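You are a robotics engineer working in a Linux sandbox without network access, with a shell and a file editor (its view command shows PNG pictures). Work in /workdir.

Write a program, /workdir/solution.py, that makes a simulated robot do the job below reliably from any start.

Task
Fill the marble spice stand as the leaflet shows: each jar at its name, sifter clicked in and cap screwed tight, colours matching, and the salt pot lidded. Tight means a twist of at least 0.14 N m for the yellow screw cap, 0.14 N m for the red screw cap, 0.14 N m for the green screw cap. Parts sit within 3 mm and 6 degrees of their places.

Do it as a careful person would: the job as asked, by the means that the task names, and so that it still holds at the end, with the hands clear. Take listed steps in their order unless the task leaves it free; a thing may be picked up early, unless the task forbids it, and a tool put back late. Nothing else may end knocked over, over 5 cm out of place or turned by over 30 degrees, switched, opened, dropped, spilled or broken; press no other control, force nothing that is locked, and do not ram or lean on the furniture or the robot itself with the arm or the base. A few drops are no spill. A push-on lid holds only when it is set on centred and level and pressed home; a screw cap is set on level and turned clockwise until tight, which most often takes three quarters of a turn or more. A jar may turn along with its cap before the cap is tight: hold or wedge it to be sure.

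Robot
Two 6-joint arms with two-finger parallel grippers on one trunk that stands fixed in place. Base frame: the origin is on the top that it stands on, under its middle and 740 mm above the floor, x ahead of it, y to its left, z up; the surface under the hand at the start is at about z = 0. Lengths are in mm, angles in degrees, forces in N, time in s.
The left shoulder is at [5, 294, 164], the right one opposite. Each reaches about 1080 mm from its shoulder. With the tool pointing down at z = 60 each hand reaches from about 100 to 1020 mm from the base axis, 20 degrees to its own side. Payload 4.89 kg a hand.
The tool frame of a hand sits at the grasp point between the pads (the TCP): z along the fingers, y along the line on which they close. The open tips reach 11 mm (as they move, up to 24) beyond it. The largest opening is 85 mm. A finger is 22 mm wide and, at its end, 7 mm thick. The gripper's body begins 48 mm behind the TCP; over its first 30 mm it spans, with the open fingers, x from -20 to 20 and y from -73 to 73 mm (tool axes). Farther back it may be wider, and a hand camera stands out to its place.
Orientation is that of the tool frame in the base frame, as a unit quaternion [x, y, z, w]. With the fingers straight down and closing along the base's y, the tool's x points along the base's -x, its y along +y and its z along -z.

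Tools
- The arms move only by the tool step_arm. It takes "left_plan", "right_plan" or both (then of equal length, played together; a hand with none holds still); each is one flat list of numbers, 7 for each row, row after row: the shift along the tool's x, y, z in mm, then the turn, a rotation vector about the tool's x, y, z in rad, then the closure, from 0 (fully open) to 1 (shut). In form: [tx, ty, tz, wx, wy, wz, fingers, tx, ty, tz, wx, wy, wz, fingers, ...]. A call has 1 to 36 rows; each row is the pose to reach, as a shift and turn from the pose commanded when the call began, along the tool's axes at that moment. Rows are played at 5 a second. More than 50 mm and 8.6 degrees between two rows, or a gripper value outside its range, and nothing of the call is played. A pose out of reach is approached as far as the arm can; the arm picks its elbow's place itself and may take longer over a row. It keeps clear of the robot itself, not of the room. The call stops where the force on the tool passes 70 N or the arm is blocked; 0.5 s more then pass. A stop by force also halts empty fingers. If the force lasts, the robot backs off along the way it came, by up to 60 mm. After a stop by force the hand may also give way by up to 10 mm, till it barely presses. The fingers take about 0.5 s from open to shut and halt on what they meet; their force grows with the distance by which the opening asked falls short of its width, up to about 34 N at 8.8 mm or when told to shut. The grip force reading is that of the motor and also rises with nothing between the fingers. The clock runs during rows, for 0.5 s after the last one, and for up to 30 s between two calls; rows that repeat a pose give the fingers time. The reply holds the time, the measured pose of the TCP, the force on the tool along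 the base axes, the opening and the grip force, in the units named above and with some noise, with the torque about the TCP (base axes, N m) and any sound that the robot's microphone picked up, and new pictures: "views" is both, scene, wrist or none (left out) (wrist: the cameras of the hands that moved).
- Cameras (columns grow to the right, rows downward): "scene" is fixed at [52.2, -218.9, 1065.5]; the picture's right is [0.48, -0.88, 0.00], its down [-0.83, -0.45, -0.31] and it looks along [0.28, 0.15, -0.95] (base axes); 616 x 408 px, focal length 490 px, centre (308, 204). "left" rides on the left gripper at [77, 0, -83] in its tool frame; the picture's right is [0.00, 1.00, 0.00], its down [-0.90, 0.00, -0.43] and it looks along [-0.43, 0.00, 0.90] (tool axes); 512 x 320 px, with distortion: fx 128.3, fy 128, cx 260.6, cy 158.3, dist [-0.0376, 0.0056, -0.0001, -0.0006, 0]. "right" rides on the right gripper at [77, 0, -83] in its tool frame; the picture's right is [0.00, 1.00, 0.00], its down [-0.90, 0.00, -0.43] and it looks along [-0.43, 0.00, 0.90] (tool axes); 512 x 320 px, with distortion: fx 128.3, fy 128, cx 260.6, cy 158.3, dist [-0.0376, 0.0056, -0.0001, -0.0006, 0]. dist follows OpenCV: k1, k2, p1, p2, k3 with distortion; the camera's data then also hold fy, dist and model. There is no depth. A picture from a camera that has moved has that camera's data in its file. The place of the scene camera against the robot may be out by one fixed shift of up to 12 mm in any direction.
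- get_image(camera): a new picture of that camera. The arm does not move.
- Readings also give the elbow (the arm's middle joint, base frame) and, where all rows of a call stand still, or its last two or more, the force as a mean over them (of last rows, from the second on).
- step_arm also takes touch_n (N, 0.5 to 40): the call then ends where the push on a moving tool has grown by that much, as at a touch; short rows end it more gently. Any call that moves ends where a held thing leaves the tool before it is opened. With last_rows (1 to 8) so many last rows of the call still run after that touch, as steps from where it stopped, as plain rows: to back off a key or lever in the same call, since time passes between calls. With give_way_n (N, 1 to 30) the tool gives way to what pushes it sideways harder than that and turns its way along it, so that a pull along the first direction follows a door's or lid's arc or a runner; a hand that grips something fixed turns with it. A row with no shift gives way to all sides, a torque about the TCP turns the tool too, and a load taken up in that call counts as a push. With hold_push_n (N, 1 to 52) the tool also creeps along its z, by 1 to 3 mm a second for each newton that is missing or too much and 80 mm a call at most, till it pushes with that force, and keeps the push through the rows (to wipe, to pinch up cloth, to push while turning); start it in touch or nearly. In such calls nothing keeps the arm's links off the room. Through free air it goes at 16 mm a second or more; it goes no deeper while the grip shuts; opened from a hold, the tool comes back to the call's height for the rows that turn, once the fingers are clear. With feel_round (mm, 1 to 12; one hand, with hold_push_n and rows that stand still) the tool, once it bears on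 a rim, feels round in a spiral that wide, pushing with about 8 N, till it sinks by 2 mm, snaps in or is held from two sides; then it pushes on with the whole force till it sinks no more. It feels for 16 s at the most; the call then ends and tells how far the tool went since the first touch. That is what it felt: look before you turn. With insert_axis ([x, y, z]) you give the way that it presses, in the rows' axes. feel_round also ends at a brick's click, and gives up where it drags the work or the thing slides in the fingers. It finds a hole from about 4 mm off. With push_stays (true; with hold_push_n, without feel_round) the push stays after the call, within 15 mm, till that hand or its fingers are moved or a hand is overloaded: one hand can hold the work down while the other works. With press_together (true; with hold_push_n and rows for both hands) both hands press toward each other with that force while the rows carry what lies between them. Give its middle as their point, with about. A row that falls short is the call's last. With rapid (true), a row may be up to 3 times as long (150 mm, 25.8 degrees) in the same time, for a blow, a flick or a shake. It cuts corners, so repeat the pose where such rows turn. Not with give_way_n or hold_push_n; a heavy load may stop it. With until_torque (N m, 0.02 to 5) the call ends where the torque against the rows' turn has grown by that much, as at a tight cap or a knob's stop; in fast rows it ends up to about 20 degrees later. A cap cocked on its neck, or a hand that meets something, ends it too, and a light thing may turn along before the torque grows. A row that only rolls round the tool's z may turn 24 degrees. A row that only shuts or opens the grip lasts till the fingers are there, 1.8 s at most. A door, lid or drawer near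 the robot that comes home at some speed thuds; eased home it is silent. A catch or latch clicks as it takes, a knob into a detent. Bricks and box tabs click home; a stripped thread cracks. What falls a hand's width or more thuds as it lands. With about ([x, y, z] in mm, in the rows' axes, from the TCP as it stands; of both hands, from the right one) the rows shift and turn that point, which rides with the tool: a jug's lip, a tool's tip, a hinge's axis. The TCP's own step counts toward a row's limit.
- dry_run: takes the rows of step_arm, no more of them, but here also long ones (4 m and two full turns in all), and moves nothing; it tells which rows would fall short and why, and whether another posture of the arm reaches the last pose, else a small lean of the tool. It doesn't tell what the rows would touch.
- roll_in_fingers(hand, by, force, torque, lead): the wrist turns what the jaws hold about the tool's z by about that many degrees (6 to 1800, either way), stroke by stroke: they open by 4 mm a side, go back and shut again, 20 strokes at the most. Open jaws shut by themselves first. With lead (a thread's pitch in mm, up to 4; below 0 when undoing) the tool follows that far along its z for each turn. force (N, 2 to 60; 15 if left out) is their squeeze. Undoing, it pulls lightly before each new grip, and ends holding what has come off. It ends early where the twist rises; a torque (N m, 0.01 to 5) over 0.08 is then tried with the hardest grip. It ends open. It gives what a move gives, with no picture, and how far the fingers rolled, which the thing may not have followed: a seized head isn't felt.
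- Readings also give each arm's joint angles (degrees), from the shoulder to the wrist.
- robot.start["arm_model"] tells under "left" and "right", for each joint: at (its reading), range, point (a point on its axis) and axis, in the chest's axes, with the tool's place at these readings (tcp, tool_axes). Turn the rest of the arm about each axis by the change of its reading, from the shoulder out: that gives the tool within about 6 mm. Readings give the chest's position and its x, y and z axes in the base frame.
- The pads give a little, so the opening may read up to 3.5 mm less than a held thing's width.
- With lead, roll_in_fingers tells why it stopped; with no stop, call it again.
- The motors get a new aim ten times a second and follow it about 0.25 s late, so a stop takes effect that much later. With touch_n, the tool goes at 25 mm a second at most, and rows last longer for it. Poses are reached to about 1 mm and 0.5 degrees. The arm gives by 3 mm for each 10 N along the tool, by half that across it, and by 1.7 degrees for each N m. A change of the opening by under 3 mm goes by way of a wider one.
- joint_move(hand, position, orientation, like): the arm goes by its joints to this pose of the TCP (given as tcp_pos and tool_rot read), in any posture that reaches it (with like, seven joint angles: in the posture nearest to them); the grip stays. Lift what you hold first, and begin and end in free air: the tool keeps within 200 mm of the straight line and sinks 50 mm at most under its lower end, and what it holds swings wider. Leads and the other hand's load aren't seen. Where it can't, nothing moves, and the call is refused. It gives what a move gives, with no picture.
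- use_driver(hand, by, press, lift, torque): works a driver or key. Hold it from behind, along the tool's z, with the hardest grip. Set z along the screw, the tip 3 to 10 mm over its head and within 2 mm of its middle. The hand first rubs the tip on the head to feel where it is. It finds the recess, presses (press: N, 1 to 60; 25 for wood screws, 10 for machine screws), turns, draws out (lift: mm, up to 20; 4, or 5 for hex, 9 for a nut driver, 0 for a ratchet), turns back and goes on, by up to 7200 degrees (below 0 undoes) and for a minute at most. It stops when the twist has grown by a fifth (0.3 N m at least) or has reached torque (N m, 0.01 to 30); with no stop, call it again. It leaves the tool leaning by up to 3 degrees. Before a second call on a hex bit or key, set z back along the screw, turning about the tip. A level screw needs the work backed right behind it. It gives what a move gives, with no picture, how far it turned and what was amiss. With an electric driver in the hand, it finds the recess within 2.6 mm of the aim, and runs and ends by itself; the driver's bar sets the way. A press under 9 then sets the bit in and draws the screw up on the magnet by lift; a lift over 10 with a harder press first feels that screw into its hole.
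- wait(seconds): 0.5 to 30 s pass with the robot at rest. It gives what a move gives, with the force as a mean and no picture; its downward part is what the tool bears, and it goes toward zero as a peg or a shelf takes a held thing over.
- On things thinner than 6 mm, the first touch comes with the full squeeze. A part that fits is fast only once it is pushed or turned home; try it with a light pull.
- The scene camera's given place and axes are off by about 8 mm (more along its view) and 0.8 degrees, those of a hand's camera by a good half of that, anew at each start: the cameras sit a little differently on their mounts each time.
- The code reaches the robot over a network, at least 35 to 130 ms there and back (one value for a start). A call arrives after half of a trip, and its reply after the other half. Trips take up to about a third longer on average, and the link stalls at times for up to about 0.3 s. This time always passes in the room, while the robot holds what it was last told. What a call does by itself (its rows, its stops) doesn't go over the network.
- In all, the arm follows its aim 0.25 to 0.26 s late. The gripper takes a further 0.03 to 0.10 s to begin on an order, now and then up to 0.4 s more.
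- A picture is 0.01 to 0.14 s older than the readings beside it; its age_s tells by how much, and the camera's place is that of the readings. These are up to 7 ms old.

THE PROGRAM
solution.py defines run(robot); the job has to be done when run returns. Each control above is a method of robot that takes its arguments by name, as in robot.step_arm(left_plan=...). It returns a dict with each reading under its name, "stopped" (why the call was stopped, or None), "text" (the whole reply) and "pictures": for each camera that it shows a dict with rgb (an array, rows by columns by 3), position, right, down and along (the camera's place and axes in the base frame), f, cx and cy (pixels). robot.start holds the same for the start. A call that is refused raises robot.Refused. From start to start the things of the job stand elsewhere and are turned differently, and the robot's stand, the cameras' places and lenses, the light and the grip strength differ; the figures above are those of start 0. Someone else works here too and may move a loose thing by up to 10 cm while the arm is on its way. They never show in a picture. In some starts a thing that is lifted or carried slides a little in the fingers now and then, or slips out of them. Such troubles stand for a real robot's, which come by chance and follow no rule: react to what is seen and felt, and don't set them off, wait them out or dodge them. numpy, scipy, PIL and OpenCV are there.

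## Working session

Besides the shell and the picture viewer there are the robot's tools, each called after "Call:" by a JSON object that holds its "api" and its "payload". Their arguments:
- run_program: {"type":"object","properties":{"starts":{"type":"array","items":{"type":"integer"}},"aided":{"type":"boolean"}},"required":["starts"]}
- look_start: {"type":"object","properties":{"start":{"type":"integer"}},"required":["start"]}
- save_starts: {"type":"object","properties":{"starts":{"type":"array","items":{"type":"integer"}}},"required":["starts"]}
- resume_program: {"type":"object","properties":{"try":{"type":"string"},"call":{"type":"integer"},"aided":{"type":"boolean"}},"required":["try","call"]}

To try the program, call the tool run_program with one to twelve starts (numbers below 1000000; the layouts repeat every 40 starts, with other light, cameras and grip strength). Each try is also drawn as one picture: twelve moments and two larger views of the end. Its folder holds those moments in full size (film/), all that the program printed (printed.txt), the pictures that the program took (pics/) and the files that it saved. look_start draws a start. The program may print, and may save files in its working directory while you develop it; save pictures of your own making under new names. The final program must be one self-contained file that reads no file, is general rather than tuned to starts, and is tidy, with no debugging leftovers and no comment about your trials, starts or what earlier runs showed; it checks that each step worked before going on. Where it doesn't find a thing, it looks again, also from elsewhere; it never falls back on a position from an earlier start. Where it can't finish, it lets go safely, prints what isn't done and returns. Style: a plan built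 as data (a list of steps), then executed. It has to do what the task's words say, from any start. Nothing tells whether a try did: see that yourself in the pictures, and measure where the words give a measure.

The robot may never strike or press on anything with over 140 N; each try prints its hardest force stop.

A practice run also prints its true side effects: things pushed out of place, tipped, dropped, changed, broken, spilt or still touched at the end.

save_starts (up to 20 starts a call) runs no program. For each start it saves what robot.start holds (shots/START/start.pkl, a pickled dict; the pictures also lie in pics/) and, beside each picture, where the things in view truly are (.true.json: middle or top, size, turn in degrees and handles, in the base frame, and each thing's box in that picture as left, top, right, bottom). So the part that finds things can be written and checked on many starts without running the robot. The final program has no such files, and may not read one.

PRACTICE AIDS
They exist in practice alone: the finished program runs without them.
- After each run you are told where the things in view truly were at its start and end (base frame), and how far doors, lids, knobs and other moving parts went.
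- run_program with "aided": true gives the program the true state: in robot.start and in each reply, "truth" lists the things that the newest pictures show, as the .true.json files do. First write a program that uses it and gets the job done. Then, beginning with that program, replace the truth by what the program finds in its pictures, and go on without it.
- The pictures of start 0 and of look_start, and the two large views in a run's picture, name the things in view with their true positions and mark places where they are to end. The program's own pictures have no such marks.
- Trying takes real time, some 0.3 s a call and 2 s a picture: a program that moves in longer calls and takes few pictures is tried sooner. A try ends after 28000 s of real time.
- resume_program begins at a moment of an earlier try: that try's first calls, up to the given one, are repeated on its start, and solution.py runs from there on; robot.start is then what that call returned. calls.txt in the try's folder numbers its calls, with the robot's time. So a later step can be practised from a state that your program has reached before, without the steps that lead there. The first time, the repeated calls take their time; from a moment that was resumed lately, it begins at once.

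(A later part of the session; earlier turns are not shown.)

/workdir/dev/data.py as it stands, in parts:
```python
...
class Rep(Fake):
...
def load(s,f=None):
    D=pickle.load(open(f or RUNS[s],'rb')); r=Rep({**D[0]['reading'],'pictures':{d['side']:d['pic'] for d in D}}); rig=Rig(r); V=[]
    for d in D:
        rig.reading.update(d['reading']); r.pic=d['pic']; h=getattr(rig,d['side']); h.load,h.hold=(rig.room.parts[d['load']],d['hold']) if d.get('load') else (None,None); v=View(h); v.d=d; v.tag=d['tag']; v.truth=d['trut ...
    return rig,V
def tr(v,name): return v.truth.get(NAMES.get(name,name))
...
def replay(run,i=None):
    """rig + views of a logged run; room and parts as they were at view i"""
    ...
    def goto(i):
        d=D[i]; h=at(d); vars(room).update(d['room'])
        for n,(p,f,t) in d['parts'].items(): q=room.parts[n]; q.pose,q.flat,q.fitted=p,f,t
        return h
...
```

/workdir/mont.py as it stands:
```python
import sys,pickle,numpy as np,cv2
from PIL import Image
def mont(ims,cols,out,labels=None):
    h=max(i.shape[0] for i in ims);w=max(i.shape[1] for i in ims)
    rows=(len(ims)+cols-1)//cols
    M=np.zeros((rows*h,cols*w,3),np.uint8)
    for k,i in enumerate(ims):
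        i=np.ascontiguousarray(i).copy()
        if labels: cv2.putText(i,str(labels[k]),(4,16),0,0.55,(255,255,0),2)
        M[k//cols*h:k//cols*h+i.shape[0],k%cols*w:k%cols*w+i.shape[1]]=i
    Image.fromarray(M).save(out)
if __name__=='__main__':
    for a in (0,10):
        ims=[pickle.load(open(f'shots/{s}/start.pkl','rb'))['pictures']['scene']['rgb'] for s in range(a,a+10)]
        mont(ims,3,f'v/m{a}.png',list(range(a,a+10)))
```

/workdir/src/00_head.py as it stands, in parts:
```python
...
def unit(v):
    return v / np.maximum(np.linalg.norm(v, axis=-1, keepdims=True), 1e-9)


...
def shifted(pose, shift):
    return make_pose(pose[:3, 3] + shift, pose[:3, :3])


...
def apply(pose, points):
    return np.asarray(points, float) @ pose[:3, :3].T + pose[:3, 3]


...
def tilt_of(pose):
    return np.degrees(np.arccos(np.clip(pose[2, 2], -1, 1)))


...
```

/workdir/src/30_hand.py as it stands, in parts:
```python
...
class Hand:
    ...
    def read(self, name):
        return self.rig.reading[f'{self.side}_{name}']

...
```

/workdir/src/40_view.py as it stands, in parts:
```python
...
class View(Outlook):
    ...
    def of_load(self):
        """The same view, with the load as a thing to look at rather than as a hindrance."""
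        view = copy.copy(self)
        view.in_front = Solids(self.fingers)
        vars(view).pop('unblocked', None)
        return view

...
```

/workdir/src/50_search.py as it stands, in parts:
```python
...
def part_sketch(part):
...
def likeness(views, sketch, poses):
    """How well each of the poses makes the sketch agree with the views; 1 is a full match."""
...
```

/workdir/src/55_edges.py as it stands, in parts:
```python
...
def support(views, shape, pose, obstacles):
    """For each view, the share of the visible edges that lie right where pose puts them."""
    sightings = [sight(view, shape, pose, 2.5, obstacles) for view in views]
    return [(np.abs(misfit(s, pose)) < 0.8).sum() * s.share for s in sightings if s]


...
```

```bash
cd /workdir && cat src/80_skills.py src/90_plan.py dev/log.py dev/hooks.py dev/data.py
```

```text
# ------------------------------------------------------------------------------- fitting the parts

TIGHT = 0.25            # N m
THREAD_PITCH = 3.0


def look_at_seat(hand, part, yaw):
    """Look straight down on the part's seat, following the stand if it has been moved."""
    room = hand.room
    for _ in range(3):
        seat = apply(room.seat(part), Z * part.height * part.fitted)
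        point = np.r_[seat[:2], max(seat[2] + 10, STAND_TOP)]
        yaw_here = wrapped(yaw - hand.bearing_of(point))
        view = look_at([hand], point, Vantage(yaw_here + 180, 20, CRUISE + 10, yaw_here),
                       ['stand', part, *room.stack(part)])
        if view and track_stand([view], room, room.stand):
            return view
        find_stand(hand)
    raise Trouble('the stand does not show as it should')


def note_play(view, room, vessel):
    """Measure how a jar or pot sits in its pocket; tells whether it shows there."""
    pose, agreed = track_part(view, room, vessel, room.seat(vessel))
    play = room.play[vessel.pocket] @ inverse(room.seat(vessel)) @ pose
    if agreed < 0.35 or np.linalg.norm(play[:3, 3]) > 3:
        return False
    room.play[vessel.pocket] = make_pose(play[:3, 3])
    room.place_stand(room.stand)
    return True


def lower_onto_seat(hand):
    """Lower the load till it rests on its seat, feeling round for the way in if it catches."""
    room, part, kind = hand.room, hand.load, hand.load.kind
    for _ in range(3):
        pose = seat_pose(hand, part, hand.grip, hand.hold)
        if pose is None:
            break
        view = look_at_seat(hand, part, yaw_of(pose))
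        check_hold(hand, view)
        if len(room.stack(part)) == 1:
            note_play(view, room, room.stack(part)[0])
        pose = seat_pose(hand, part, hand.grip, hand.hold)
        if pose is None:
            break
        hand.travel(hand.raised(pose, max(CRUISE, kind.seat + kind.lead_in + 15)))
        hover = shifted(pose, Z * (kind.lead_in + 5))
        if not hand.feel(hover):
            hand.settle(hover)
            touched = hand.feel(shifted(pose, Z * -7), 7, shift=3)
            if touched and hand.pose[2, 3] - pose[2, 3] > kind.resting:
                hand.play([hand.pose], hold_push_n=10, feel_round=3)
            if touched and -4 < hand.pose[2, 3] - pose[2, 3] <= kind.resting:
                return
        hand.withdraw()
    raise Trouble(f'the {part.name} does not go onto its seat')


def seated_grasp(rig, part):
    """A grasp for the part if it rests on its seat already, else None."""
    offset, grip = inverse(rig.room.seat(part)) @ part.pose, part.kind.grips[0]
    if np.hypot(*offset[:2, 3]) < 3 and abs(offset[2, 3]) < part.kind.resting and tilt_of(offset) < 5:
        for hand in hands_by_nearness(rig, part.middle):
            pose = seat_pose(hand, part, grip, holding(grip, 0))
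            if pose is not None:
                pose = shifted(pose, Z * max(offset[2, 3], 0))
                return Grasp(hand, grip, grip.width + 12, pose, holding(grip, 0))
    return None


def set_on(rig, part):
    """Bring the part onto its seat; gives the hand, which still holds it there.

    A part that leans, lies or is hard to get at is first stood on a free spot.
    """
    for _ in range(5):
        find(rig, part)
        grasp = seated_grasp(rig, part)
        if grasp:
            take(part, grasp)
            return grasp.hand
        grasp, direct = choose_grasp(rig, part)
        take(part, grasp)
        grasp.hand.withdraw(standoff(part, grasp.hold))
        if direct:
            lower_onto_seat(grasp.hand)
            return grasp.hand
        set_down(grasp.hand)
    raise Trouble(f'the {part.name} will not stand level')


def press(hand, part, force):
    """Press on the part with shut fingers; gives how far it then stands proud of its seat."""
    top = apply(hand.room.seat(part), Z * (part.height + tip_reach(0)))
    pose = make_pose(top, pointing_down(yaw_of(hand.pose)))
    hand.slide(shifted(pose, Z * 14))
    hand.set_fingers(0)
    hand.settle(shifted(pose, Z * 14))
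    hand.feel(shifted(pose, Z * (-4 - force / 3)), force, shift=2)
    proud = hand.pose[2, 3] - pose[2, 3]
    hand.withdraw()
    return proud


def roll(hand, degrees):
    """Turn the cap between the fingers; tells whether it became tight."""
    reply = hand.rig.call('roll_in_fingers', hand=hand.side, by=degrees, force=25,
                          torque=TIGHT if degrees > 0 else 4 * TIGHT,
                          lead=THREAD_PITCH * np.sign(degrees))
    return 'torque asked for' in str(reply['stopped'])


def stand_in_pocket(rig, part):
    hand = set_on(rig, part)
    release(hand)
    hand.withdraw()
    part.fitted = True
    if not note_play(look_at_seat(hand, part, yaw_of(hand.pose)), rig.room, part):
        raise Trouble(f'the {part.name} does not show in its pocket')


def click_in(rig, part):
    hand = set_on(rig, part)
    release(hand)
    if abs(press(hand, part, 15)) > 1.2:
        raise Trouble(f'the {part.name} has not clicked in')


def screw_tight(rig, part):
    hand = set_on(rig, part)
    grip_pose = hand.pose
    tight = roll(hand, 900) or roll(hand, 360)
    part.pose, hand.load, hand.opening = rig.room.seat(part), None, hand.width
    proud = press(hand, part, 6)
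    if tight and proud > 1.5:
        unscrew(hand, part, grip_pose)
        raise Trouble(f'the {part.name} has jammed on its neck')
    if not tight or proud < -2.5:
        raise Trouble(f'the {part.name} is not tight')


def unscrew(hand, part, pose):
    hand.set_fingers(hand.grip.width + 16)
    hand.lower(pose)
    roll(hand, -720)
    if abs(hand.width - hand.grip.width) < 3:
        hand.load, hand.opening = part, 0.0
    else:
        hand.opening = hand.width


def press_home(rig, part):
    hand = set_on(rig, part)
    release(hand)
    if abs(press(hand, part, 30)) > 1.5:
        raise Trouble(f'the {part.name} is not home')


def recover(rig):
    """Bring both hands, empty, to cruising height."""
    for hand in rig.hands:
        if hand.load:
            hand.withdraw()
            set_down(hand)
        if hand.opening == 0 and hand.width > 2:
            hand.set_fingers(hand.width + 14)
        if hand.underside(hand.pose) < CRUISE - 5:
            hand.withdraw(15)


# ------------------------------------------------------------------------------------- the plan

Step = namedtuple('Step', 'skill part')

ATTEMPTS = 6
PLAN = [
    Step(stand_in_pocket, 'turmeric jar'),
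    Step(stand_in_pocket, 'paprika jar'),
    Step(stand_in_pocket, 'parsley jar'),
    Step(click_in, 'yellow sifter'),
    Step(click_in, 'red sifter'),
    Step(click_in, 'green sifter'),
    Step(screw_tight, 'yellow cap'),
    Step(screw_tight, 'red cap'),
    Step(screw_tight, 'green cap'),
    Step(stand_in_pocket, 'salt pot'),
    Step(press_home, 'salt pot lid'),
]


def carry_out(rig, step):
    part = rig.room.parts[step.part]
    for _ in range(ATTEMPTS):
        try:
            recover(rig)
            step.skill(rig, part)
        except Trouble as trouble:
            part.fitted = False
            print(f'{step.part}: {trouble}')
        else:
            part.fitted, part.pose = True, rig.room.seat(part)
            return
    raise Trouble(f'giving up on the {step.part}')


def clear_hands(rig):
    """Let go of what is held, on the counter, and take both hands home."""
    for _ in range(3):
        try:
            recover(rig)
            for hand in rig.hands + rig.hands[:1]:
                hand.retire(next(hand.perches()))
            return
        except Trouble as trouble:
            print(trouble)


def run(robot):
    rig = Rig(robot)
    try:
        get_bearings(rig)
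        for step in PLAN:
            carry_out(rig, step)
    except Trouble as trouble:
        print(trouble)
    clear_hands(rig)
    undone = [step.part for step in PLAN if not rig.room.parts[step.part].fitted]
    print(f'Not done: {", ".join(undone)}' if undone else 'The spice stand is filled.')


# ---- development hooks: log only, never change what the program does
import pickle, time, traceback, functools
np.set_printoptions(precision=1, suppress=True, linewidth=200)
_N = {'turmeric jar':'square turmeric jar','paprika jar':'square paprika jar','parsley jar':'square parsley jar','yellow cap':'yellow screw cap','red cap':'red screw cap','green cap':'green screw cap'}
class _G: rig=None; T={}; D=[]; depth=0; stack=[]; f=None; calls=0; fresh=set()
def _log(*a):
    _G.f.write(f'{_G.rig.reading["t"]:6.1f} #{_G.calls:<4}' + '  '*_G.depth + ' '.join(str(x) for x in a) + '\n'); _G.f.flush()
def _err(part, pose):
    t=_G.T.get(_N.get(part.name,part.name))
    if not t or pose is None: return ''
    m=apply(pose,Z*part.height/2); s=f'err {m-t["centre"]} tilt {tilt_of(pose):.1f}/{t["tilt"]}'
    if part.kind is JAR and t['tilt']<10: s+=f' dyaw {wrapped(heading(pose[:3,0])-t["yaw"],90):.1f}'
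    return s+('' if t['name'] in _G.fresh else ' (old)')
def _serr():
    t=_G.T.get('marble spice stand'); s=_G.rig.room.stand
    return f'stand err {s[:2,3]-t["centre"][:2]} {wrapped(heading(s[:3,0])-t["yaw"]):.1f}' if t and s is not None else ''
_call=Rig.call
def _c(self, control, **k):
    _G.rig=self; _G.calls+=1
    r=_call(self, control, **k)
    if r.get('truth'):
        _G.fresh={t['name'] for t in r['truth']}
        for t in r['truth']: _G.T[t['name']]=t
    txt=r.get('text','')
    heard=[l for l in txt.split('\n') if 'heard' in l and 'nothing' not in l]
    opts={a:b for a,b in k.items() if 'plan' not in a and a!='camera'}
    if r.get('stopped') or heard or control not in ('step_arm','get_image') or set(opts)-{'touch_n'}:
        side=k.get('hand') or ('left' if 'left_plan' in k else 'right')
        st=str(r.get('stopped')); st='touch' if 'changed by as much as was asked' in st else st[:200]
        _log('>',side[0],' '.join(f'{a}={b}' for a,b in opts.items() if a!='hand'),'|',st,*heard,np.array(r[side+'_tcp_pos']),'F',np.array(r[side+'_contact_force']),'w',r[side+'_grip_width'],{a:b for a,b in r.items() if not a.startswith(('left','right','chest','stopped')) and a not in('text','pictures','truth','t','stopped','heard')} or '')
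    return r
Rig.call=_c
_vinit=View.__init__
def _v(self, hand):
    _vinit(self, hand); rig=hand.rig; room=rig.room; self.index=len(_G.D)
    pic=dict(rig.reading['pictures'][hand.side]); pic['rgb']=cv2.imencode('.png',np.asarray(pic['rgb']))[1]
    _G.D.append(dict(tag='/'.join(_G.stack),side=hand.side,reading={k:v for k,v in rig.reading.items() if k not in('pictures','arm_model','text','truth')},pic=pic,truth=dict(_G.T),
        load=hand.load and hand.load.name,hold=hand.hold,grip=hand.grip and tuple(hand.grip),mount=hand.mount.copy(),call=_G.calls,
        room=dict(stand=room.stand,leaflet=room.leaflet,dish=room.dish,boards=dict(room.boards),left_wall=room.left_wall,play=dict(room.play)),parts={n:(p.pose,p.flat,p.fitted) for n,p in room.parts.items()}))
View.__init__=_v
def _wrap(name, after=None, before=None):
    if name not in globals(): return
    f=globals()[name]
    @functools.wraps(f)
    def g(*a, **k):
        if before: _log(name, before(*a, **k)); _G.depth+=1
        _G.stack.append(name); t0=time.process_time()
        try: r=f(*a, **k)
        except Trouble as e:
            if not getattr(e,'seen',0): e.seen=1; _log('TROUBLE in',name,':',e)
            raise
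        finally: _G.stack.pop(); _G.depth-=bool(before)
        msg=after and after(r, *a, **k)
        if msg: _log(name, f'v{len(_G.D)-1}', msg)
        return r
    globals()[name]=g
exec(_HOOKS)
_run=run
def run(robot):
    _G.f=open('log.txt','w')
    try: _run(robot)
    except Exception: traceback.print_exc(); _G.f.write(traceback.format_exc())
    finally:
        _log('END cpu',round(time.process_time()),'views',len(_G.D)); pickle.dump(_G.D,open('data.pkl','wb'))
_wrap('get_bearings', lambda r,rig: _serr()+''.join(f'\n        {p.name}: {None if p.pose is None else p.middle} flat {p.flat} {_err(p,p.pose)}' for p in rig.room.parts.values()))
_wrap('carry_out', None, lambda rig,step: '=========== '+step.part)
_wrap('inspect', lambda r,rig,p: f'{r} {p.middle} flat {p.flat} {_err(p,p.pose)}')
_wrap('search_around', None, lambda rig,p: p.name)
_wrap('search_everywhere', None, lambda rig,p: p.name)
_wrap('find_stand', None, lambda *a: '')
_wrap('take', lambda r,p,g: f'done w {g.hand.width}', lambda p,g: f'{g.hand.side} grip {g.grip.width} open {g.opening} lean {180-tilt_of(g.hold):.0f} tooltilt {180-tilt_of(g.pose):.0f} yaw {yaw_of(g.pose):.0f}')
_wrap('track_part', lambda r,v,room,p,pose,*a,**k: f'{p.name} agreed {r[1]:.2f} moved {r[0][:3,3]-pose[:3,3]} {_err(p,r[0])}')
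_wrap('track_stand', lambda r,*a,**k: f'{r} {_serr()}')
_wrap('check_hold', lambda r,h,v: f'{r} {_err(h.load,v.tool@h.hold)}')
_wrap('set_down', None, lambda h,*a: '')
_wrap('release', lambda r,h,*a: f'{h.pose[:3,3]}')
_wrap('press', lambda r,*a: f'{r}')
_wrap('locate_stand', lambda r,*a: f'{r} {_serr()}')
_wrap('adopt', lambda r,m: f'{m.part.name} score {m.score:.2f} {m.part.middle} {_err(m.part,m.pose)}' if 'review' in _G.stack or 'search_around' in _G.stack else None)
_wrap('review')
_wrap('look_at_seat')
_wrap('set_on')
exec(open('/workdir/dev/load.py').read()); exec(open('/workdir/dev/fake.py').read())
from mont import mont
RUNS={int(f.split('start')[1].split('/')[0]):f for f in sorted(glob.glob('/workdir/runs/01[13]_*/data.pkl'))}
class Rep(Fake):
    def get_image(s,camera): return {'pictures':{camera:s.pic}}
def load(s,f=None):
    D=pickle.load(open(f or RUNS[s],'rb')); r=Rep({**D[0]['reading'],'pictures':{d['side']:d['pic'] for d in D}}); rig=Rig(r); V=[]
    for d in D:
        rig.reading.update(d['reading']); r.pic=d['pic']; h=getattr(rig,d['side']); h.load,h.hold=(rig.room.parts[d['load']],d['hold']) if d.get('load') else (None,None); v=View(h); v.d=d; v.tag=d['tag']; v.truth=d['truth']; V.append(v)
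    return rig,V
def tr(v,name): return v.truth.get(NAMES.get(name,name))
def crop(v,p,r=40,z=3,draw=None):
    u=v.pixels(np.array(p,float)); M=np.array([[z,0,z*(r-u[0])],[0,z,z*(r-u[1])]])
    im=cv2.warpAffine(np.clip(v.rgb,0,255).astype(np.uint8),M,(int(2*r*z),int(2*r*z)),flags=cv2.INTER_CUBIC)
    for pts,c in draw or []:
        for q in pts: cv2.circle(im,tuple(int(x*8) for x in M@[*q,1]),8,c,-1,shift=3)
    return im
def loadc(s):
    rig,V=load(s); M=pickle.load(open('/workdir/dev/mounts.pkl','rb'))
    for h in rig.hands: h.mount[:]=M[s,h.side]
    return rig,V
def samp(v,P):
    m=v.pixels(P).astype(np.float32); return cv2.remap(v.rgb,m,None,cv2.INTER_CUBIC)
def tpose(v,n):
    r=Room(); room_from_truth(r,v.truth); return r.parts[n].pose
def setup(s):
    rig,V=loadc(s); W=[v for v in V if v.tag=='survey']; room=rig.room; T=V[-1].truth
    room_from_truth(room,T); room.left_wall=search_left_wall(W)
    room.boards={side:make_pose((*T[n]['centre'][:2],0),turn(Z,T[n]['yaw']+90)) for side,n in (('left','beige jar board'),('right','grey cap board'))}
    return rig,V,W
def replay(run,i=None):
    """rig + views of a logged run; room and parts as they were at view i"""
    D=pickle.load(open(f'/workdir/runs/{run}/data.pkl','rb'))
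    for d in D: d['pic']['rgb']=cv2.imdecode(d['pic']['rgb'],1)
    r=Rep({**D[0]['reading'],'pictures':{d['side']:d['pic'] for d in D}}); rig=Rig(r); V=[]; room=rig.room
    def at(d):
        rig.reading.update(d['reading']); r.st.update(d['reading']); r.pic=d['pic']; h=getattr(rig,d['side'])
        for g in rig.hands: g.width=g.opening=min(g.read('grip_width'),85); g.load=None
        h.load,h.hold=(room.parts[d['load']],d['hold']) if d.get('load') else (None,None); h.grip=d['grip'] and Grip(*d['grip']); return h
    for d in D:
        h=at(d); v=View(h); v.d=d; v.tag=d['tag']; v.truth=d['truth']; V.append(v)
    for h in rig.hands: h.mount[:]=[d['mount'] for d in D if d['side']==h.side][-1]
    def goto(i):
        d=D[i]; h=at(d); vars(room).update(d['room'])
        for n,(p,f,t) in d['parts'].items(): q=room.parts[n]; q.pose,q.flat,q.fitted=p,f,t
        return h
    rig.goto=goto
    if i is not None: goto(i)
    return rig,V
def show(v,p,pose,r=28,z=5,shape=None,ob=None):
    shape=shape or partial(part_edges,p); e=shape(apply(inverse(pose),v.eye)); P=apply(pose,e.points); P=P[v.sees(P,ob)]
    s=sight(v,shape,pose,2.5,ob); d=[(v.pixels(P),(255,0,255))] if len(P) else []
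    if s: d.append((s.pixels,(0,255,255)))
    return crop(v,apply(pose,Z*(p.height/2 if p else 40)),r=r,z=z,draw=d)
```

```bash
cd /workdir && ls runs | tr '\n' ' ' && cat dev/load.py dev/fake.py dev/feas.py dev/forty.sh lg.sh dev/ed.py && grep -h check_hold runs/01[56]_*/log.txt | wc -l && grep -h check_hold runs/016_start9/log.txt | cut -c1-150
```

```text
002_start1 004_start0 005_start0 006_start0 007_start0 008_start0 009_start0 010_start27 011_start19 011_start2 011_start38 011_start6 012_start2 013_start14 013_start21 013_start26 013_start35 013_start37 013_start39 013_start43 013_start50 013_start55 013_start67 014_start27 015_start0 015_start1 015_start4 016_start1 016_start10 016_start11 016_start12 016_start14 016_start2 016_start3 016_start5 016_start6 016_start7 016_start8 016_start9 import glob,sys,os,pickle,time
sys.path.insert(0,'/workdir')
for f in sorted(glob.glob('/workdir/src/*.py')): exec(compile(open(f).read(),f,'exec'))
np.set_printoptions(precision=2,suppress=True,linewidth=200)
from truth import truth
NAMES={'turmeric jar':'square turmeric jar','paprika jar':'square paprika jar','parsley jar':'square parsley jar','yellow cap':'yellow screw cap','red cap':'red screw cap','green cap':'green screw cap'}
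def room_from_truth(room,T):
    if 'marble spice stand' in T:
        t=T['marble spice stand']; room.stand=make_pose((*t['centre'][:2],0),turn(Z,t['yaw']))
    if 'spice stand leaflet' in T:
        t=T['spice stand leaflet']; R=turn(Z,t['yaw']+90); room.leaflet=make_pose(np.array([*t['centre'][:2],0])-96*R[:,0],R)
    for n,p in room.parts.items():
        t=T.get(NAMES.get(n,n))
        if t:
            R=turn(Z,t['yaw'])@turn(Y,t['tilt']); p.pose=make_pose(np.array(t['centre'])-R[:,2]*p.height/2,R)
class Fake:
    """kinematic stand-in for the robot"""
    class Refused(Exception): pass
    def __init__(s,st): s.start=st; s.st=dict(st); s.t=0; s.n=0
    def pose(s,h): return make_pose(s.st[h+'_tcp_pos'],Rotation.from_quat(s.st[h+'_tool_rot']).as_matrix())
    def put(s,h,P):
        lo,hi=JOINT_LOW.copy(),JOINT_HIGH.copy(); JOINT_LOW[:]=lo-4; JOINT_HIGH[:]=hi+4; q=joints_for(h,P); JOINT_LOW[:]=lo; JOINT_HIGH[:]=hi
        assert q is not None
        s.st.update({h+'_tcp_pos':P[:3,3],h+'_tool_rot':Rotation.from_matrix(P[:3,:3]).as_quat(),h+'_joint angles':np.insert(q,2,0)})
    def step_arm(s,**k):
        for h in('left','right'):
            if h+'_plan' in k:
                R=np.array(k[h+'_plan']).reshape(-1,7); assert len(R)<=36
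                P=[s.pose(h)]+[s.pose(h)@small_pose(np.r_[r[:3],np.degrees(r[3:6])]) for r in R]
                for a,b in zip(P,P[1:]):
                    d=difference(a,b); assert np.linalg.norm(d[:3])<50 and np.linalg.norm(d[3:])<8.6,d
                s.put(h,P[-1]); s.st[h+'_grip_width']=85*(1-R[-1,6]); s.t+=len(R)*.2+.6
        return {**s.st,'stopped':None}
    def get_image(s,camera):
        s.n+=1; p=dict(s.start['pictures'][camera]); R=s.pose(camera)[:3,:3]
        p.update(right=R@[0,1,0],down=R@[-.903,0,-.4297],along=R@[-.4297,0,.903]); return {**s.st,'pictures':{camera:p}}
exec(open('dev/data.py').read())
import json
def full_truth(s):
    T=truth(s)
    for k in RUNS:
        if k%40==s:
            T0=pickle.load(open(RUNS[k],'rb'))[9]['truth']; T={**T0,**T}
    return T
def fake_rig(s):
    st=pickle.load(open(f'shots/{s}/start.pkl','rb')); rig=Rig(Fake(st)); room=rig.room; T=full_truth(s); room_from_truth(room,T)
    for side,n in (('left','beige jar board'),('right','grey cap board')):
        room.boards[side]=make_pose((*T[n]['centre'][:2],0),turn(Z,T[n]['yaw']+90)) if n in T else make_pose((1320,330,0))
    W=[t['centre'] for f in glob.glob(f'shots/{s}/pics/*.true.json') for t in json.load(open(f))['things'] if t['name']=='whiting steak']
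    y=np.mean(W,axis=0)[1] if W else room.boards['left'][1,3]+200
    y=max(420,20+50*round((y-20)/50)) if W else y
    room.dish=make_pose((616,y,0)); room.left_wall=y+165
    for p in room.parts.values():
        if p.pose is not None:
            p.flat=tilt_of(p.pose)<2.5
            L=pickle.load(open('dev/lying.pkl','rb'))
            if (s,p.name) in L: p.pose=L[s,p.name]
            elif not p.flat:
                m=p.middle; b=room.beside_boards(np.array([m,m+X,m+Y])); d=np.array([b[1]-b[0],b[2]-b[0],0])
                R=turn(np.cross(Z,d)+1e-6*X,tilt_of(p.pose))@turn(Z,heading(p.pose[:3,0])); p.pose=make_pose(m-R[:,2]*p.height/2,R)
                p.pose=shifted(p.pose,-Z*min(p.lowest(p.pose),0))
    for h in rig.hands: rig.robot.put(h.side,make_pose((400,-300*MIRROR[h.side][1],340),pointing_down(0)))
    rig.reading.update(rig.robot.st)
    return rig
if __name__=='__main__':
  for s in [int(a) for a in sys.argv[1:]]:
    rig=fake_rig(s); room=rig.room; o=[]; t0=time.time()
    for step in PLAN:
        p=room.parts[step.part]; tag=p.name[:3]+p.kind.name[0]
        if p.pose is None: pass
        else:
            for _ in range(4):
                try:
                    g,direct=choose_grasp(rig,p); h=g.hand; back=standoff(p,g.hold)
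                    h.set_fingers(g.opening); top,before,pose=way_in(h,g.pose,back); h.travel(top,[before,pose]); h.slide(before); h.slide(pose); h.set_fingers(g.grip.width)
                    h.load,h.grip,h.hold=p,g.grip,g.hold; h.withdraw(back)
                    if direct:
                        P=seat_pose(h,p,g.grip,g.hold); h.travel(h.raised(P)); h.slide(P); release(h); h.withdraw(); break
                    P=rest_pose(g.hand,p,g.grip,g.hold)
                    if P is None: P=rest_pose(g.hand,p,g.grip,g.hold,90)
                    h.travel(h.raised(P),[P]); h.slide(P); release(h,16); h.withdraw(back)
                except Trouble as e: o.append(f'{tag} {e}'); [setattr(h,'load',None) for h in rig.hands]; break
                lean=180-tilt_of(g.hold)
                if lean>45 or p.kind.grips.index(g.grip): o.append(f'{tag}({g.hand.side[0]} l{lean:.0f}'+' neck'*p.kind.grips.index(g.grip)+')')
                p.flat=tilt_of(p.pose)<1
            else: o.append(tag+' NOSEAT')
        p.fitted=True; p.pose=room.seat(p)
    o and print(s,' '.join(o),f'{time.time()-t0:.0f}s',flush=True)
export OMP_NUM_THREADS=1 OPENBLAS_NUM_THREADS=1; python3 $1 $(seq 0 19) > /tmp/o1 2>&1 & python3 $1 $(seq 20 39) >/tmp/o2 2>&1; wait; cat /tmp/o1 /tmp/o2
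# lg.sh run from-pattern lines
sed -E 's/stopped in row [0-9]+ \([a-z]+ hand\): the force on the tool changed by as much as was asked[^[]*/touch /; s/\{"(left|right).*//' runs/$1/log.txt | awk -v p="$2" 'f||$0~p{f=1;print}' | head -${3:-40} | cut -c1-${4:-220}
def sub(p,*pairs):
    p='/workdir/src/'+p; s=open(p).read()
    for a,b in zip(pairs[::2],pairs[1::2]):
        assert s.count(a)==1,(p,a,s.count(a))
        s=s.replace(a,b)
    open(p,'w').write(s)
181
 125.0 #58    check_hold v20 None err [ 2.5 -0.4 -5.7] tilt 4.1/1 dyaw 0.2
 139.3 #65    check_hold v21 None err [ 2.9 -0.  -6.4] tilt 3.9/1 dyaw -0.1
 153.2 #72    check_hold v22 None err [ 3.2 -0.5 -6.3] tilt 3.7/0 dyaw -0.1
 166.7 #79      check_hold v23 None err [ 3.7 -0.2 -5.8] tilt 0.6/4 dyaw 0.2
 214.6 #101   check_hold v28 None err [ 0.4 -0.   0. ] tilt 0.4/0 dyaw -0.4
 259.5 #127   check_hold v34 None err [ 0.3 -0.5  0.5] tilt 0.6/1 dyaw 0.2
 305.8 #155   check_hold v40 None err [ 0.3 -0.4 -0. ] tilt 0.1/0 dyaw -0.0
 349.2 #182     check_hold v46 None err [0.5 0.3 0.2] tilt 0.0/0
 391.2 #205   check_hold v51 None err [ 0.2  0.1 -0.2] tilt 0.4/1
 430.8 #231     check_hold v56 None err [ 0.   0.  -0.6] tilt 0.0/1
 472.2 #255   check_hold v61 None err [ 0.5  0.3 -1.1] tilt 0.1/2
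 515.4 #286   check_hold v66 None err [-0.1  0.4 -0.4] tilt 0.3/2
 558.5 #315   check_hold v71 None err [ 0.  -0.   0.2] tilt 0.4/0
 646.2 #343   check_hold v76 None err [ 0.  -0.1 -0.2] tilt 0.1/1
 732.5 #370   check_hold v81 None err [0.3 0.1 0.5] tilt 0.6/0
 875.1 #420   check_hold v93 None err [ 0.3 -0.3 -0.6] tilt 0.2/0
 920.4 #448   check_hold v99 None err [-0.5 -0.3  0.6] tilt 0.6/1
```

```bash
cd /workdir && cat > dev/hold.py <<'EOF'
exec(open('/workdir/dev/data.py').read())
runs=sorted(f.split('/')[-2] for f in glob.glob('/workdir/runs/01[5-9]_*/data.pkl'))
def cases(runs=runs):
    for run in runs:
        rig,V=replay(run); last=None
        for i,v in enumerate(V):
            if v.d['load'] is None: last=None; continue
            if 'find_stand' in v.tag: continue
            h=rig.goto(i)
            if last is None: last=h.hold
            h.hold=last
            t=tr(v,h.load.name); err=np.array(t['centre'])-apply(v.tool@h.hold,Z*h.load.height/2)
            yield run,i,rig,h,v,v.tool[:3,:3].T@err,t
if __name__=='__main__':
    out=[]
    for run,i,rig,h,v,err,t in cases():
        part=h.load; view=v.of_load(); shape=partial(part_edges,part)
        down=unit((v.tool[:3,:3].T@-Z)*[1,0,1])
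        zs=np.arange(-2,31,1.0)
        sc=[np.mean(support([view],shape,v.tool@shifted(h.hold,down*z),None) or [0]) for z in zs]
        lk=likeness([view],part_sketch(part),np.array([v.tool@shifted(h.hold,down*z) for z in zs]))
        out.append((run,i,part.name,180-tilt_of(h.hold),err,t['tilt'],tilt_of(v.tool@h.hold),np.array(sc),lk))
    pickle.dump(out,open('/tmp/hold.pkl','wb'))
EOF
time python3 dev/hold.py && python3 - <<'EOF'
import pickle,numpy as np
np.set_printoptions(precision=1,suppress=True,linewidth=200)
O=pickle.load(open('/tmp/hold.pkl','rb')); zs=np.arange(-2,31,1.0)
import collections
K=collections.defaultdict(list)
for run,i,n,lean,err,tt,mt,sc,lk in O:
    b=sc.argmax(); K[n.split()[-1]].append((sc[2],sc[b],zs[b]-err[2]))
    if abs(zs[b]-err[2])>2 or np.abs(err).max()>1.8: print(run,i,n,f'lean {lean:.0f}',err,f'tilt {tt}/{mt:.0f} s0 {sc[2]:.2f} best {sc[b]:.2f} at {zs[b]} like0 {lk[2]:.2f} bestlike {lk.max():.2f} at {zs[lk.argmax()]}')
np.set_printoptions(precision=2)
for k,a in K.items(): a=np.array(a); print(k,len(a),np.percentile(a,[0,10,50,90,100],axis=0).T)
EOF
```

```text
015_start4 27 paprika jar lean 0 [-0.5  0.3 22.5] tilt 0/0 s0 0.21 best 0.68 at 22.0 like0 -0.05 bestlike 0.93 at 21.0
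015_start4 28 paprika jar lean 0 [-0.   0.2 22.8] tilt 1/0 s0 0.19 best 0.71 at 22.0 like0 -0.06 bestlike 0.91 at 22.0
016_start1 21 turmeric jar lean 0 [0.9 0.3 3.9] tilt 0/0 s0 0.20 best 0.72 at 4.0 like0 0.56 bestlike 0.99 at 4.0
016_start10 20 turmeric jar lean 0 [ 0.4 -0.7  5.6] tilt 0/0 s0 0.20 best 0.52 at 7.0 like0 0.49 bestlike 0.86 at 5.0
016_start10 89 salt pot lid lean 0 [-2.3  0.1 -0.8] tilt 8/0 s0 0.31 best 0.33 at 1.0 like0 0.81 bestlike 0.82 at 1.0
016_start10 90 salt pot lid lean 0 [-0.3  0.  -2.3] tilt 2/0 s0 0.31 best 0.55 at -2.0 like0 0.81 bestlike 0.85 at -2.0
016_start10 95 salt pot lid lean 0 [-0.4 -0.2 -1.8] tilt 19/15 s0 0.45 best 0.51 at -1.0 like0 0.93 bestlike 0.94 at 2.0
016_start2 63 red sifter lean 40 [0.1 0.5 0.8] tilt 0/0 s0 1.00 best 1.00 at -2.0 like0 0.92 bestlike 0.95 at -2.0
016_start5 99 salt pot lid lean 0 [ 1.6 -0.  -0.6] tilt 1/0 s0 0.52 best 0.80 at 3.0 like0 0.67 bestlike 0.79 at 2.0
016_start6 68 green sifter lean 15 [ 0.2  0.1 -1.3] tilt 36/32 s0 0.58 best 0.61 at 2.0 like0 0.99 bestlike 0.99 at 0.0
016_start7 26 paprika jar lean 0 [ 0.7 -0.  23.1] tilt 1/0 s0 0.25 best 0.86 at 23.0 like0 -0.04 bestlike 0.97 at 23.0
016_start7 27 paprika jar lean 0 [ 1.1 -0.1 23. ] tilt 0/0 s0 0.29 best 0.88 at 23.0 like0 -0.02 bestlike 1.01 at 24.0
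016_start7 75 salt pot lid lean 0 [-0.2  0.1 -0. ] tilt 0/0 s0 0.64 best 0.70 at 2.0 like0 0.73 bestlike 0.82 at 2.0
016_start8 68 yellow cap lean 30 [ 0.  -0.1 -0.1] tilt 0/0 s0 0.61 best 0.97 at 2.0 like0 0.87 bestlike 0.91 at -2.0
016_start9 20 turmeric jar lean 0 [-0.2  0.2  0.3] tilt 1/1 s0 0.48 best 0.57 at -2.0 like0 0.87 bestlike 0.88 at 1.0
jar 63 [[ 0.19  0.39  0.51  0.71  0.87]
 [ 0.41  0.5   0.61  0.76  0.88]
 [-2.3  -1.39 -0.6   0.3   1.4 ]]
sifter 54 [[ 0.41  0.59  0.77  0.94  1.  ]
 [ 0.46  0.68  0.78  0.98  1.  ]
 [-2.75 -0.72  0.2   1.49  3.27]]
cap 35 [[ 0.49  0.54  0.7   0.86  0.98]
 [ 0.53  0.62  0.82  0.95  0.98]
 [-1.61 -0.82  0.4   1.16  2.11]]
pot 13 [[ 0.58  0.59  0.64  0.75  0.79]
 [ 0.59  0.6   0.64  0.76  0.79]
 [-1.3  -0.59 -0.19  0.58  0.6 ]]
lid 16 [[ 0.31  0.35  0.53  0.72  0.75]
 [ 0.33  0.53  0.66  0.74  0.8 ]
 [-1.3  -0.9  -0.08  1.9   3.61]]
real	0m47.671s
user	1m0.440s
sys	0m5.590s
```

```bash
cd /workdir && sh lg.sh 016_start10 "=== salt pot lid" 60 200; sh lg.sh 016_start6 "=== salt pot lid" 40 250
```

```text
 799.8 #373 carry_out =========== salt pot lid
 807.8 #380   inspect v86 True [ 556.8 -241.    14. ] flat True err [-0.2  0.   0. ] tilt 0.0/0
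 807.8 #380   take right grip 18 open 42 lean 0 tooltilt 0 yaw 15
 815.9 #384     track_part v87 salt pot lid agreed 0.91 moved [-0.1  0.2  0. ] err [-0.3  0.3  0. ] tilt 0.0/0
 822.6 #389   take v87 done w 17.5
 829.6 #393   track_stand v88 True stand err [-0.4  0.4] 0.6
 829.6 #393   check_hold v88 None err [-1.1 -1.8  2.8] tilt 17.6/1
 829.6 #393   track_part v88 salt pot agreed 0.68 moved [-0.2  0.2  0. ] err [-0.5  0.4 -0.5] tilt 0.0/0
 838.4 #397   > r touch_n=7 | touch [345.8 -30.  103.9] F [ 0.2  0.5 -0.4] w 17.5 {'stopped in row 4 (right hand)': "the force on the tool changed by as much as was asked; the commanded pose now lies 
 855.7 #398   > r hold_push_n=10 feel_round=3 | None [344.3 -29.4 102.5] F [0.8 1.  8. ] w 17.5 {'the right tool went since the first touch': [-1.4, 0.7, -0.3]}
 858.7 #401   track_stand v89 True stand err [-0.2  0.1] 0.4
 858.7 #401   check_hold v89 None err [-0.  -1.   0.3] tilt 24.1/8
 858.7 #401   track_part v89 salt pot agreed 0.58 moved [-1.2 -0.1  0. ] err [ 0.4  0.  -0.5] tilt 0.0/0
 867.3 #406   > r touch_n=7 | touch [344.9 -29.5 104.9] F [-0.3  1.1 -0.1] w 17.5 {'stopped in row 5 (right hand)': "the force on the tool changed by as much as was asked; the commanded pose now lies 
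 884.6 #407   > r hold_push_n=10 feel_round=3 | None [344.5 -33.8 103.1] F [1.3 2.5 8.3] w 17.5 {'the right tool went since the first touch': [-1.0, -4.2, -1.7]}
 887.8 #410   track_stand v90 True stand err [0.  0.3] 0.4
 887.8 #410   check_hold v90 None err [ 0.2  1.  -1.2] tilt 24.3/2
 887.8 #410   track_part v90 salt pot agreed 0.61 moved [-0.1 -1.   0. ] err [ 0.4  0.2 -0.5] tilt 0.0/0
 896.5 #415   > r touch_n=7 | touch [346.1 -29.2 104.4] F [ 0.8 -0.5  1. ] w 17.5 {'stopped in row 5 (right hand)': "the force on the tool changed by as much as was asked; the commanded pose now lies 
 913.7 #416   > r hold_push_n=10 feel_round=3 | None [346.6 -32.8 102.5] F [-1.9  1.3  9. ] w 17.5 {'the right tool went since the first touch': [0.5, -3.0, -2.1]}
 915.6 #417   release v90 [346.7 -32.8 102.7]
 922.5 #421   > r touch_n=30 | touch [344.  -38.9 120.2] F [1.5 0.6 3.4] w 0.0 {'stopped in row 11 (right hand)': "the force on the tool changed by as much as was asked; the commanded pose now lies on
 923.8 #422   press v90 7.136467969356673
 929.9 #428   inspect v93 True [344.5 -43.2  78.8] flat False err [-0.5 -1.2 -1.2] tilt 15.1/22
 929.9 #428   take right grip 18 open 42 lean 0 tooltilt 15 yaw 80
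 939.3 #432     track_part v94 salt pot lid agreed 0.68 moved [-0.5 -0.5 -2.3] err [-1.  -1.7 -3.5] tilt 15.1/22
 945.9 #437   take v94 done w 17.3
 947.3 #438   set_down 
 947.3 #439     check_hold v95 None err [-0.2  0.  -0.9] tilt 18.0/19
 958.6 #442     > r touch_n=3 | touch [ 317.3 -180.8   47.3] F [0.2 0.7 1.3] w 17.3 {'stopped in row 10 (right hand)': "the force on the tool changed by as much as was asked; the commanded pose now li
 960.1 #443     release v95 [ 317.3 -180.8   47.3]
 967.7 #450   inspect v98 True [ 318.8 -180.1   22. ] flat True err [-0.2 -0.1 -0. ] tilt 0.0/0
 967.7 #450   take right grip 18 open 42 lean 0 tooltilt 0 yaw 14
 977.3 #454     track_part v99 salt pot lid agreed 0.92 moved [0.1 0.3 0. ] err [-0.1  0.2  0. ] tilt 0.0/0
 983.8 #459   take v99 done w 17.7
 988.0 #462   track_stand v100 True stand err [-0.7  0.6] 0.6
 988.0 #462   check_hold v100 None err [-0.   0.3  0.2] tilt 0.1/0
 988.0 #462   track_part v100 salt pot agreed 0.67 moved [ 1.7 -0.6  0. ] err [-0.2  0.8 -0.5] tilt 0.0/0
 997.6 #467   > r touch_n=7 | touch [345.  -38.9 101.4] F [-0.4  0.2  0.2] w 17.7 {'stopped in row 6 (right hand)': "the force on the tool changed by as much as was asked; the commanded pose now lies 
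 999.0 #468   release v100 [345.  -38.9 101.4]
1006.2 #472   > r touch_n=30 | touch [345.4 -38.6 112.8] F [-0.7 -0.2  1.9] w 0.0 {'stopped in row 15 (right hand)': "the force on the tool changed by as much as was asked; the commanded pose now lies
1007.5 #473   press v100 -0.26353203064333286
1014.2 #476 END cpu 137 views 101
 940.5 #502 carry_out =========== salt pot lid
 947.2 #508   inspect v109 True [ 409.8 -218.1   22. ] flat True err [-0.2 -0.1 -0. ] tilt 0.0/0
 947.2 #508   take right grip 18 open 42 lean 0 tooltilt 0 yaw 25
 954.8 #512     track_part v110 salt pot lid agreed 1.00 moved [-0.5  0.1 -0. ] err [-0.7 -0.  -0. ] tilt 0.0/0
 961.0 #517   take v110 done w 17.5
 969.3 #521   track_stand v111 True stand err [-0.2  0.3] 0.3
 969.3 #521   check_hold v111 None err [-0.4  0.1 -0.6] tilt 0.3/0
 969.3 #521   track_part v111 salt pot agreed 0.62 moved [ 0.1 -0.1  0. ] err [-0.6  0.3 -0.5] tilt 0.0/0
 978.9 #526   > r touch_n=7 | touch [453.   63.7 101.5] F [ 0.4 -0.4  0.8] w 17.5 {'stopped in row 7 (right hand)': "the force on the tool changed by as much as was asked; the commanded pose now lies on the row's line, as far along as the tool got"}
 980.3 #527   release v111 [453.   63.7 101.5]
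 988.5 #532   TROUBLE in press : the right arm was held up: None
1000.3 #540   inspect v114 True [452.7  64.   74.8] flat False err [-0.3 -0.  -0.2] tilt 3.6/0
1000.3 #540   take left grip 18 open 30 lean 0 tooltilt 0 yaw -34
1005.1 #544     track_part v115 salt pot lid agreed 0.89 moved [1.4 0.1 0. ] err [-0.3  0.4  0. ] tilt 0.0/0
1011.1 #549   take v115 done w 17.4
1012.4 #550   release v115 [451.6  64.2 101.3]
1019.2 #554   > l touch_n=30 | touch [450.8  64.8 112.8] F [ 0.  -0.8  1.1] w 0.1 {'stopped in row 15 (left hand)': "the force on the tool changed by as much as was asked; the commanded pose now lies on the row's line, as far along as the tool got"}
1020.4 #555   press v115 -0.26353203064333286
1026.9 #558 END cpu 135 views 116
```

```bash
cd /workdir && ls runs/016_start6 && sed -n '524,536p' runs/016_start6/calls.txt | cut -c1-420; sh lg.sh 016_start6 "TROUBLE" 3 250;  grep -n -B12 -A8 "cannot get out" runs/016_start6/log.txt | cut -c1-170
```

```text
calls.txt
data.pkl
film
film.png
log.txt
pics
printed.txt
solution.py
524 976.0 s step_arm
525 977.0 s step_arm
526 978.9 s step_arm
527 980.3 s step_arm
528 981.2 s step_arm
529 982.6 s step_arm
530 983.6 s step_arm
531 987.3 s step_arm
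532 988.5 s step_arm
533 989.9 s step_arm
534 992.9 s step_arm
535 996.4 s step_arm
536 996.5 s get_image
 141.6 #62      TROUBLE in set_down : the left arm cannot get out of the way
 157.0 #70    inspect v23 True [221.1 138.5  44. ] flat True err [ 0.1  0.5 -0. ] tilt 0.0/0 dyaw 0.4
 157.0 #70    take left grip 44 open 68 lean 0 tooltilt 0 yaw -120
10-        green cap: [ 339.8 -272.7   18. ] flat True err [-0.2  0.3 -0. ] tilt 0.0/0
11-        salt pot: [362.7 191.4  33.5] flat False err [-0.3  0.4  0.5] tilt 18.5/18
12-        salt pot lid: [ 409.6 -218.2   22. ] flat True err [-0.4 -0.2 -0. ] tilt 0.0/0
13-  59.9 #37  carry_out =========== turmeric jar
14-  96.2 #43    inspect v18 True [142.5 240.2  22.9] flat False err [-0.5  0.2  0.9] tilt 90.3/90
15-  96.2 #43    take right grip 44 open 68 lean 70 tooltilt 20 yaw -9
16- 113.7 #48      track_part v19 turmeric jar agreed 0.68 moved [ 0.8 -0.5 -1.5] err [ 0.3 -0.3 -0.6] tilt 90.3/90
17- 123.0 #55    take v19 done w 43.8
18- 124.9 #56    set_down 
19- 124.9 #57      check_hold v20 None err [-0.6  0.2  1.3] tilt 90.1/90
20- 140.1 #61      > r touch_n=3 | touch [213.6 142.2  58.2] F [ 0.9 -0.5  0.7] w 43.8 {'stopped in row 9 (right hand)': "the force on the tool changed by as much as was 
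21- 141.6 #62      release v20 [214.7 141.7  58. ]
22: 141.6 #62      TROUBLE in set_down : the left arm cannot get out of the way
23- 157.0 #70    inspect v23 True [221.1 138.5  44. ] flat True err [ 0.1  0.5 -0. ] tilt 0.0/0 dyaw 0.4
24- 157.0 #70    take left grip 44 open 68 lean 0 tooltilt 0 yaw -120
25- 167.6 #74      track_part v24 turmeric jar agreed 0.93 moved [-0.  -0.5 -0. ] err [ 0.1 -0.  -0. ] tilt 0.0/0 dyaw 0.8
26- 176.1 #80    take v24 done w 44.2
27- 180.4 #83    track_stand v25 True stand err [-0.1  0.8] 0.5
28- 180.4 #83    check_hold v25 None err [-0.1  0.3  1.1] tilt 0.3/0 dyaw 0.3
29- 191.4 #89    > l touch_n=7 | touch [230.2  19.9  77. ] F [-0.4 -0.1  0.5] w 44.2 {'stopped in row 12 (left hand)': "the force on the tool changed by as much as was as
30- 192.8 #90    release v25 [230.2  19.9  76.9]
```

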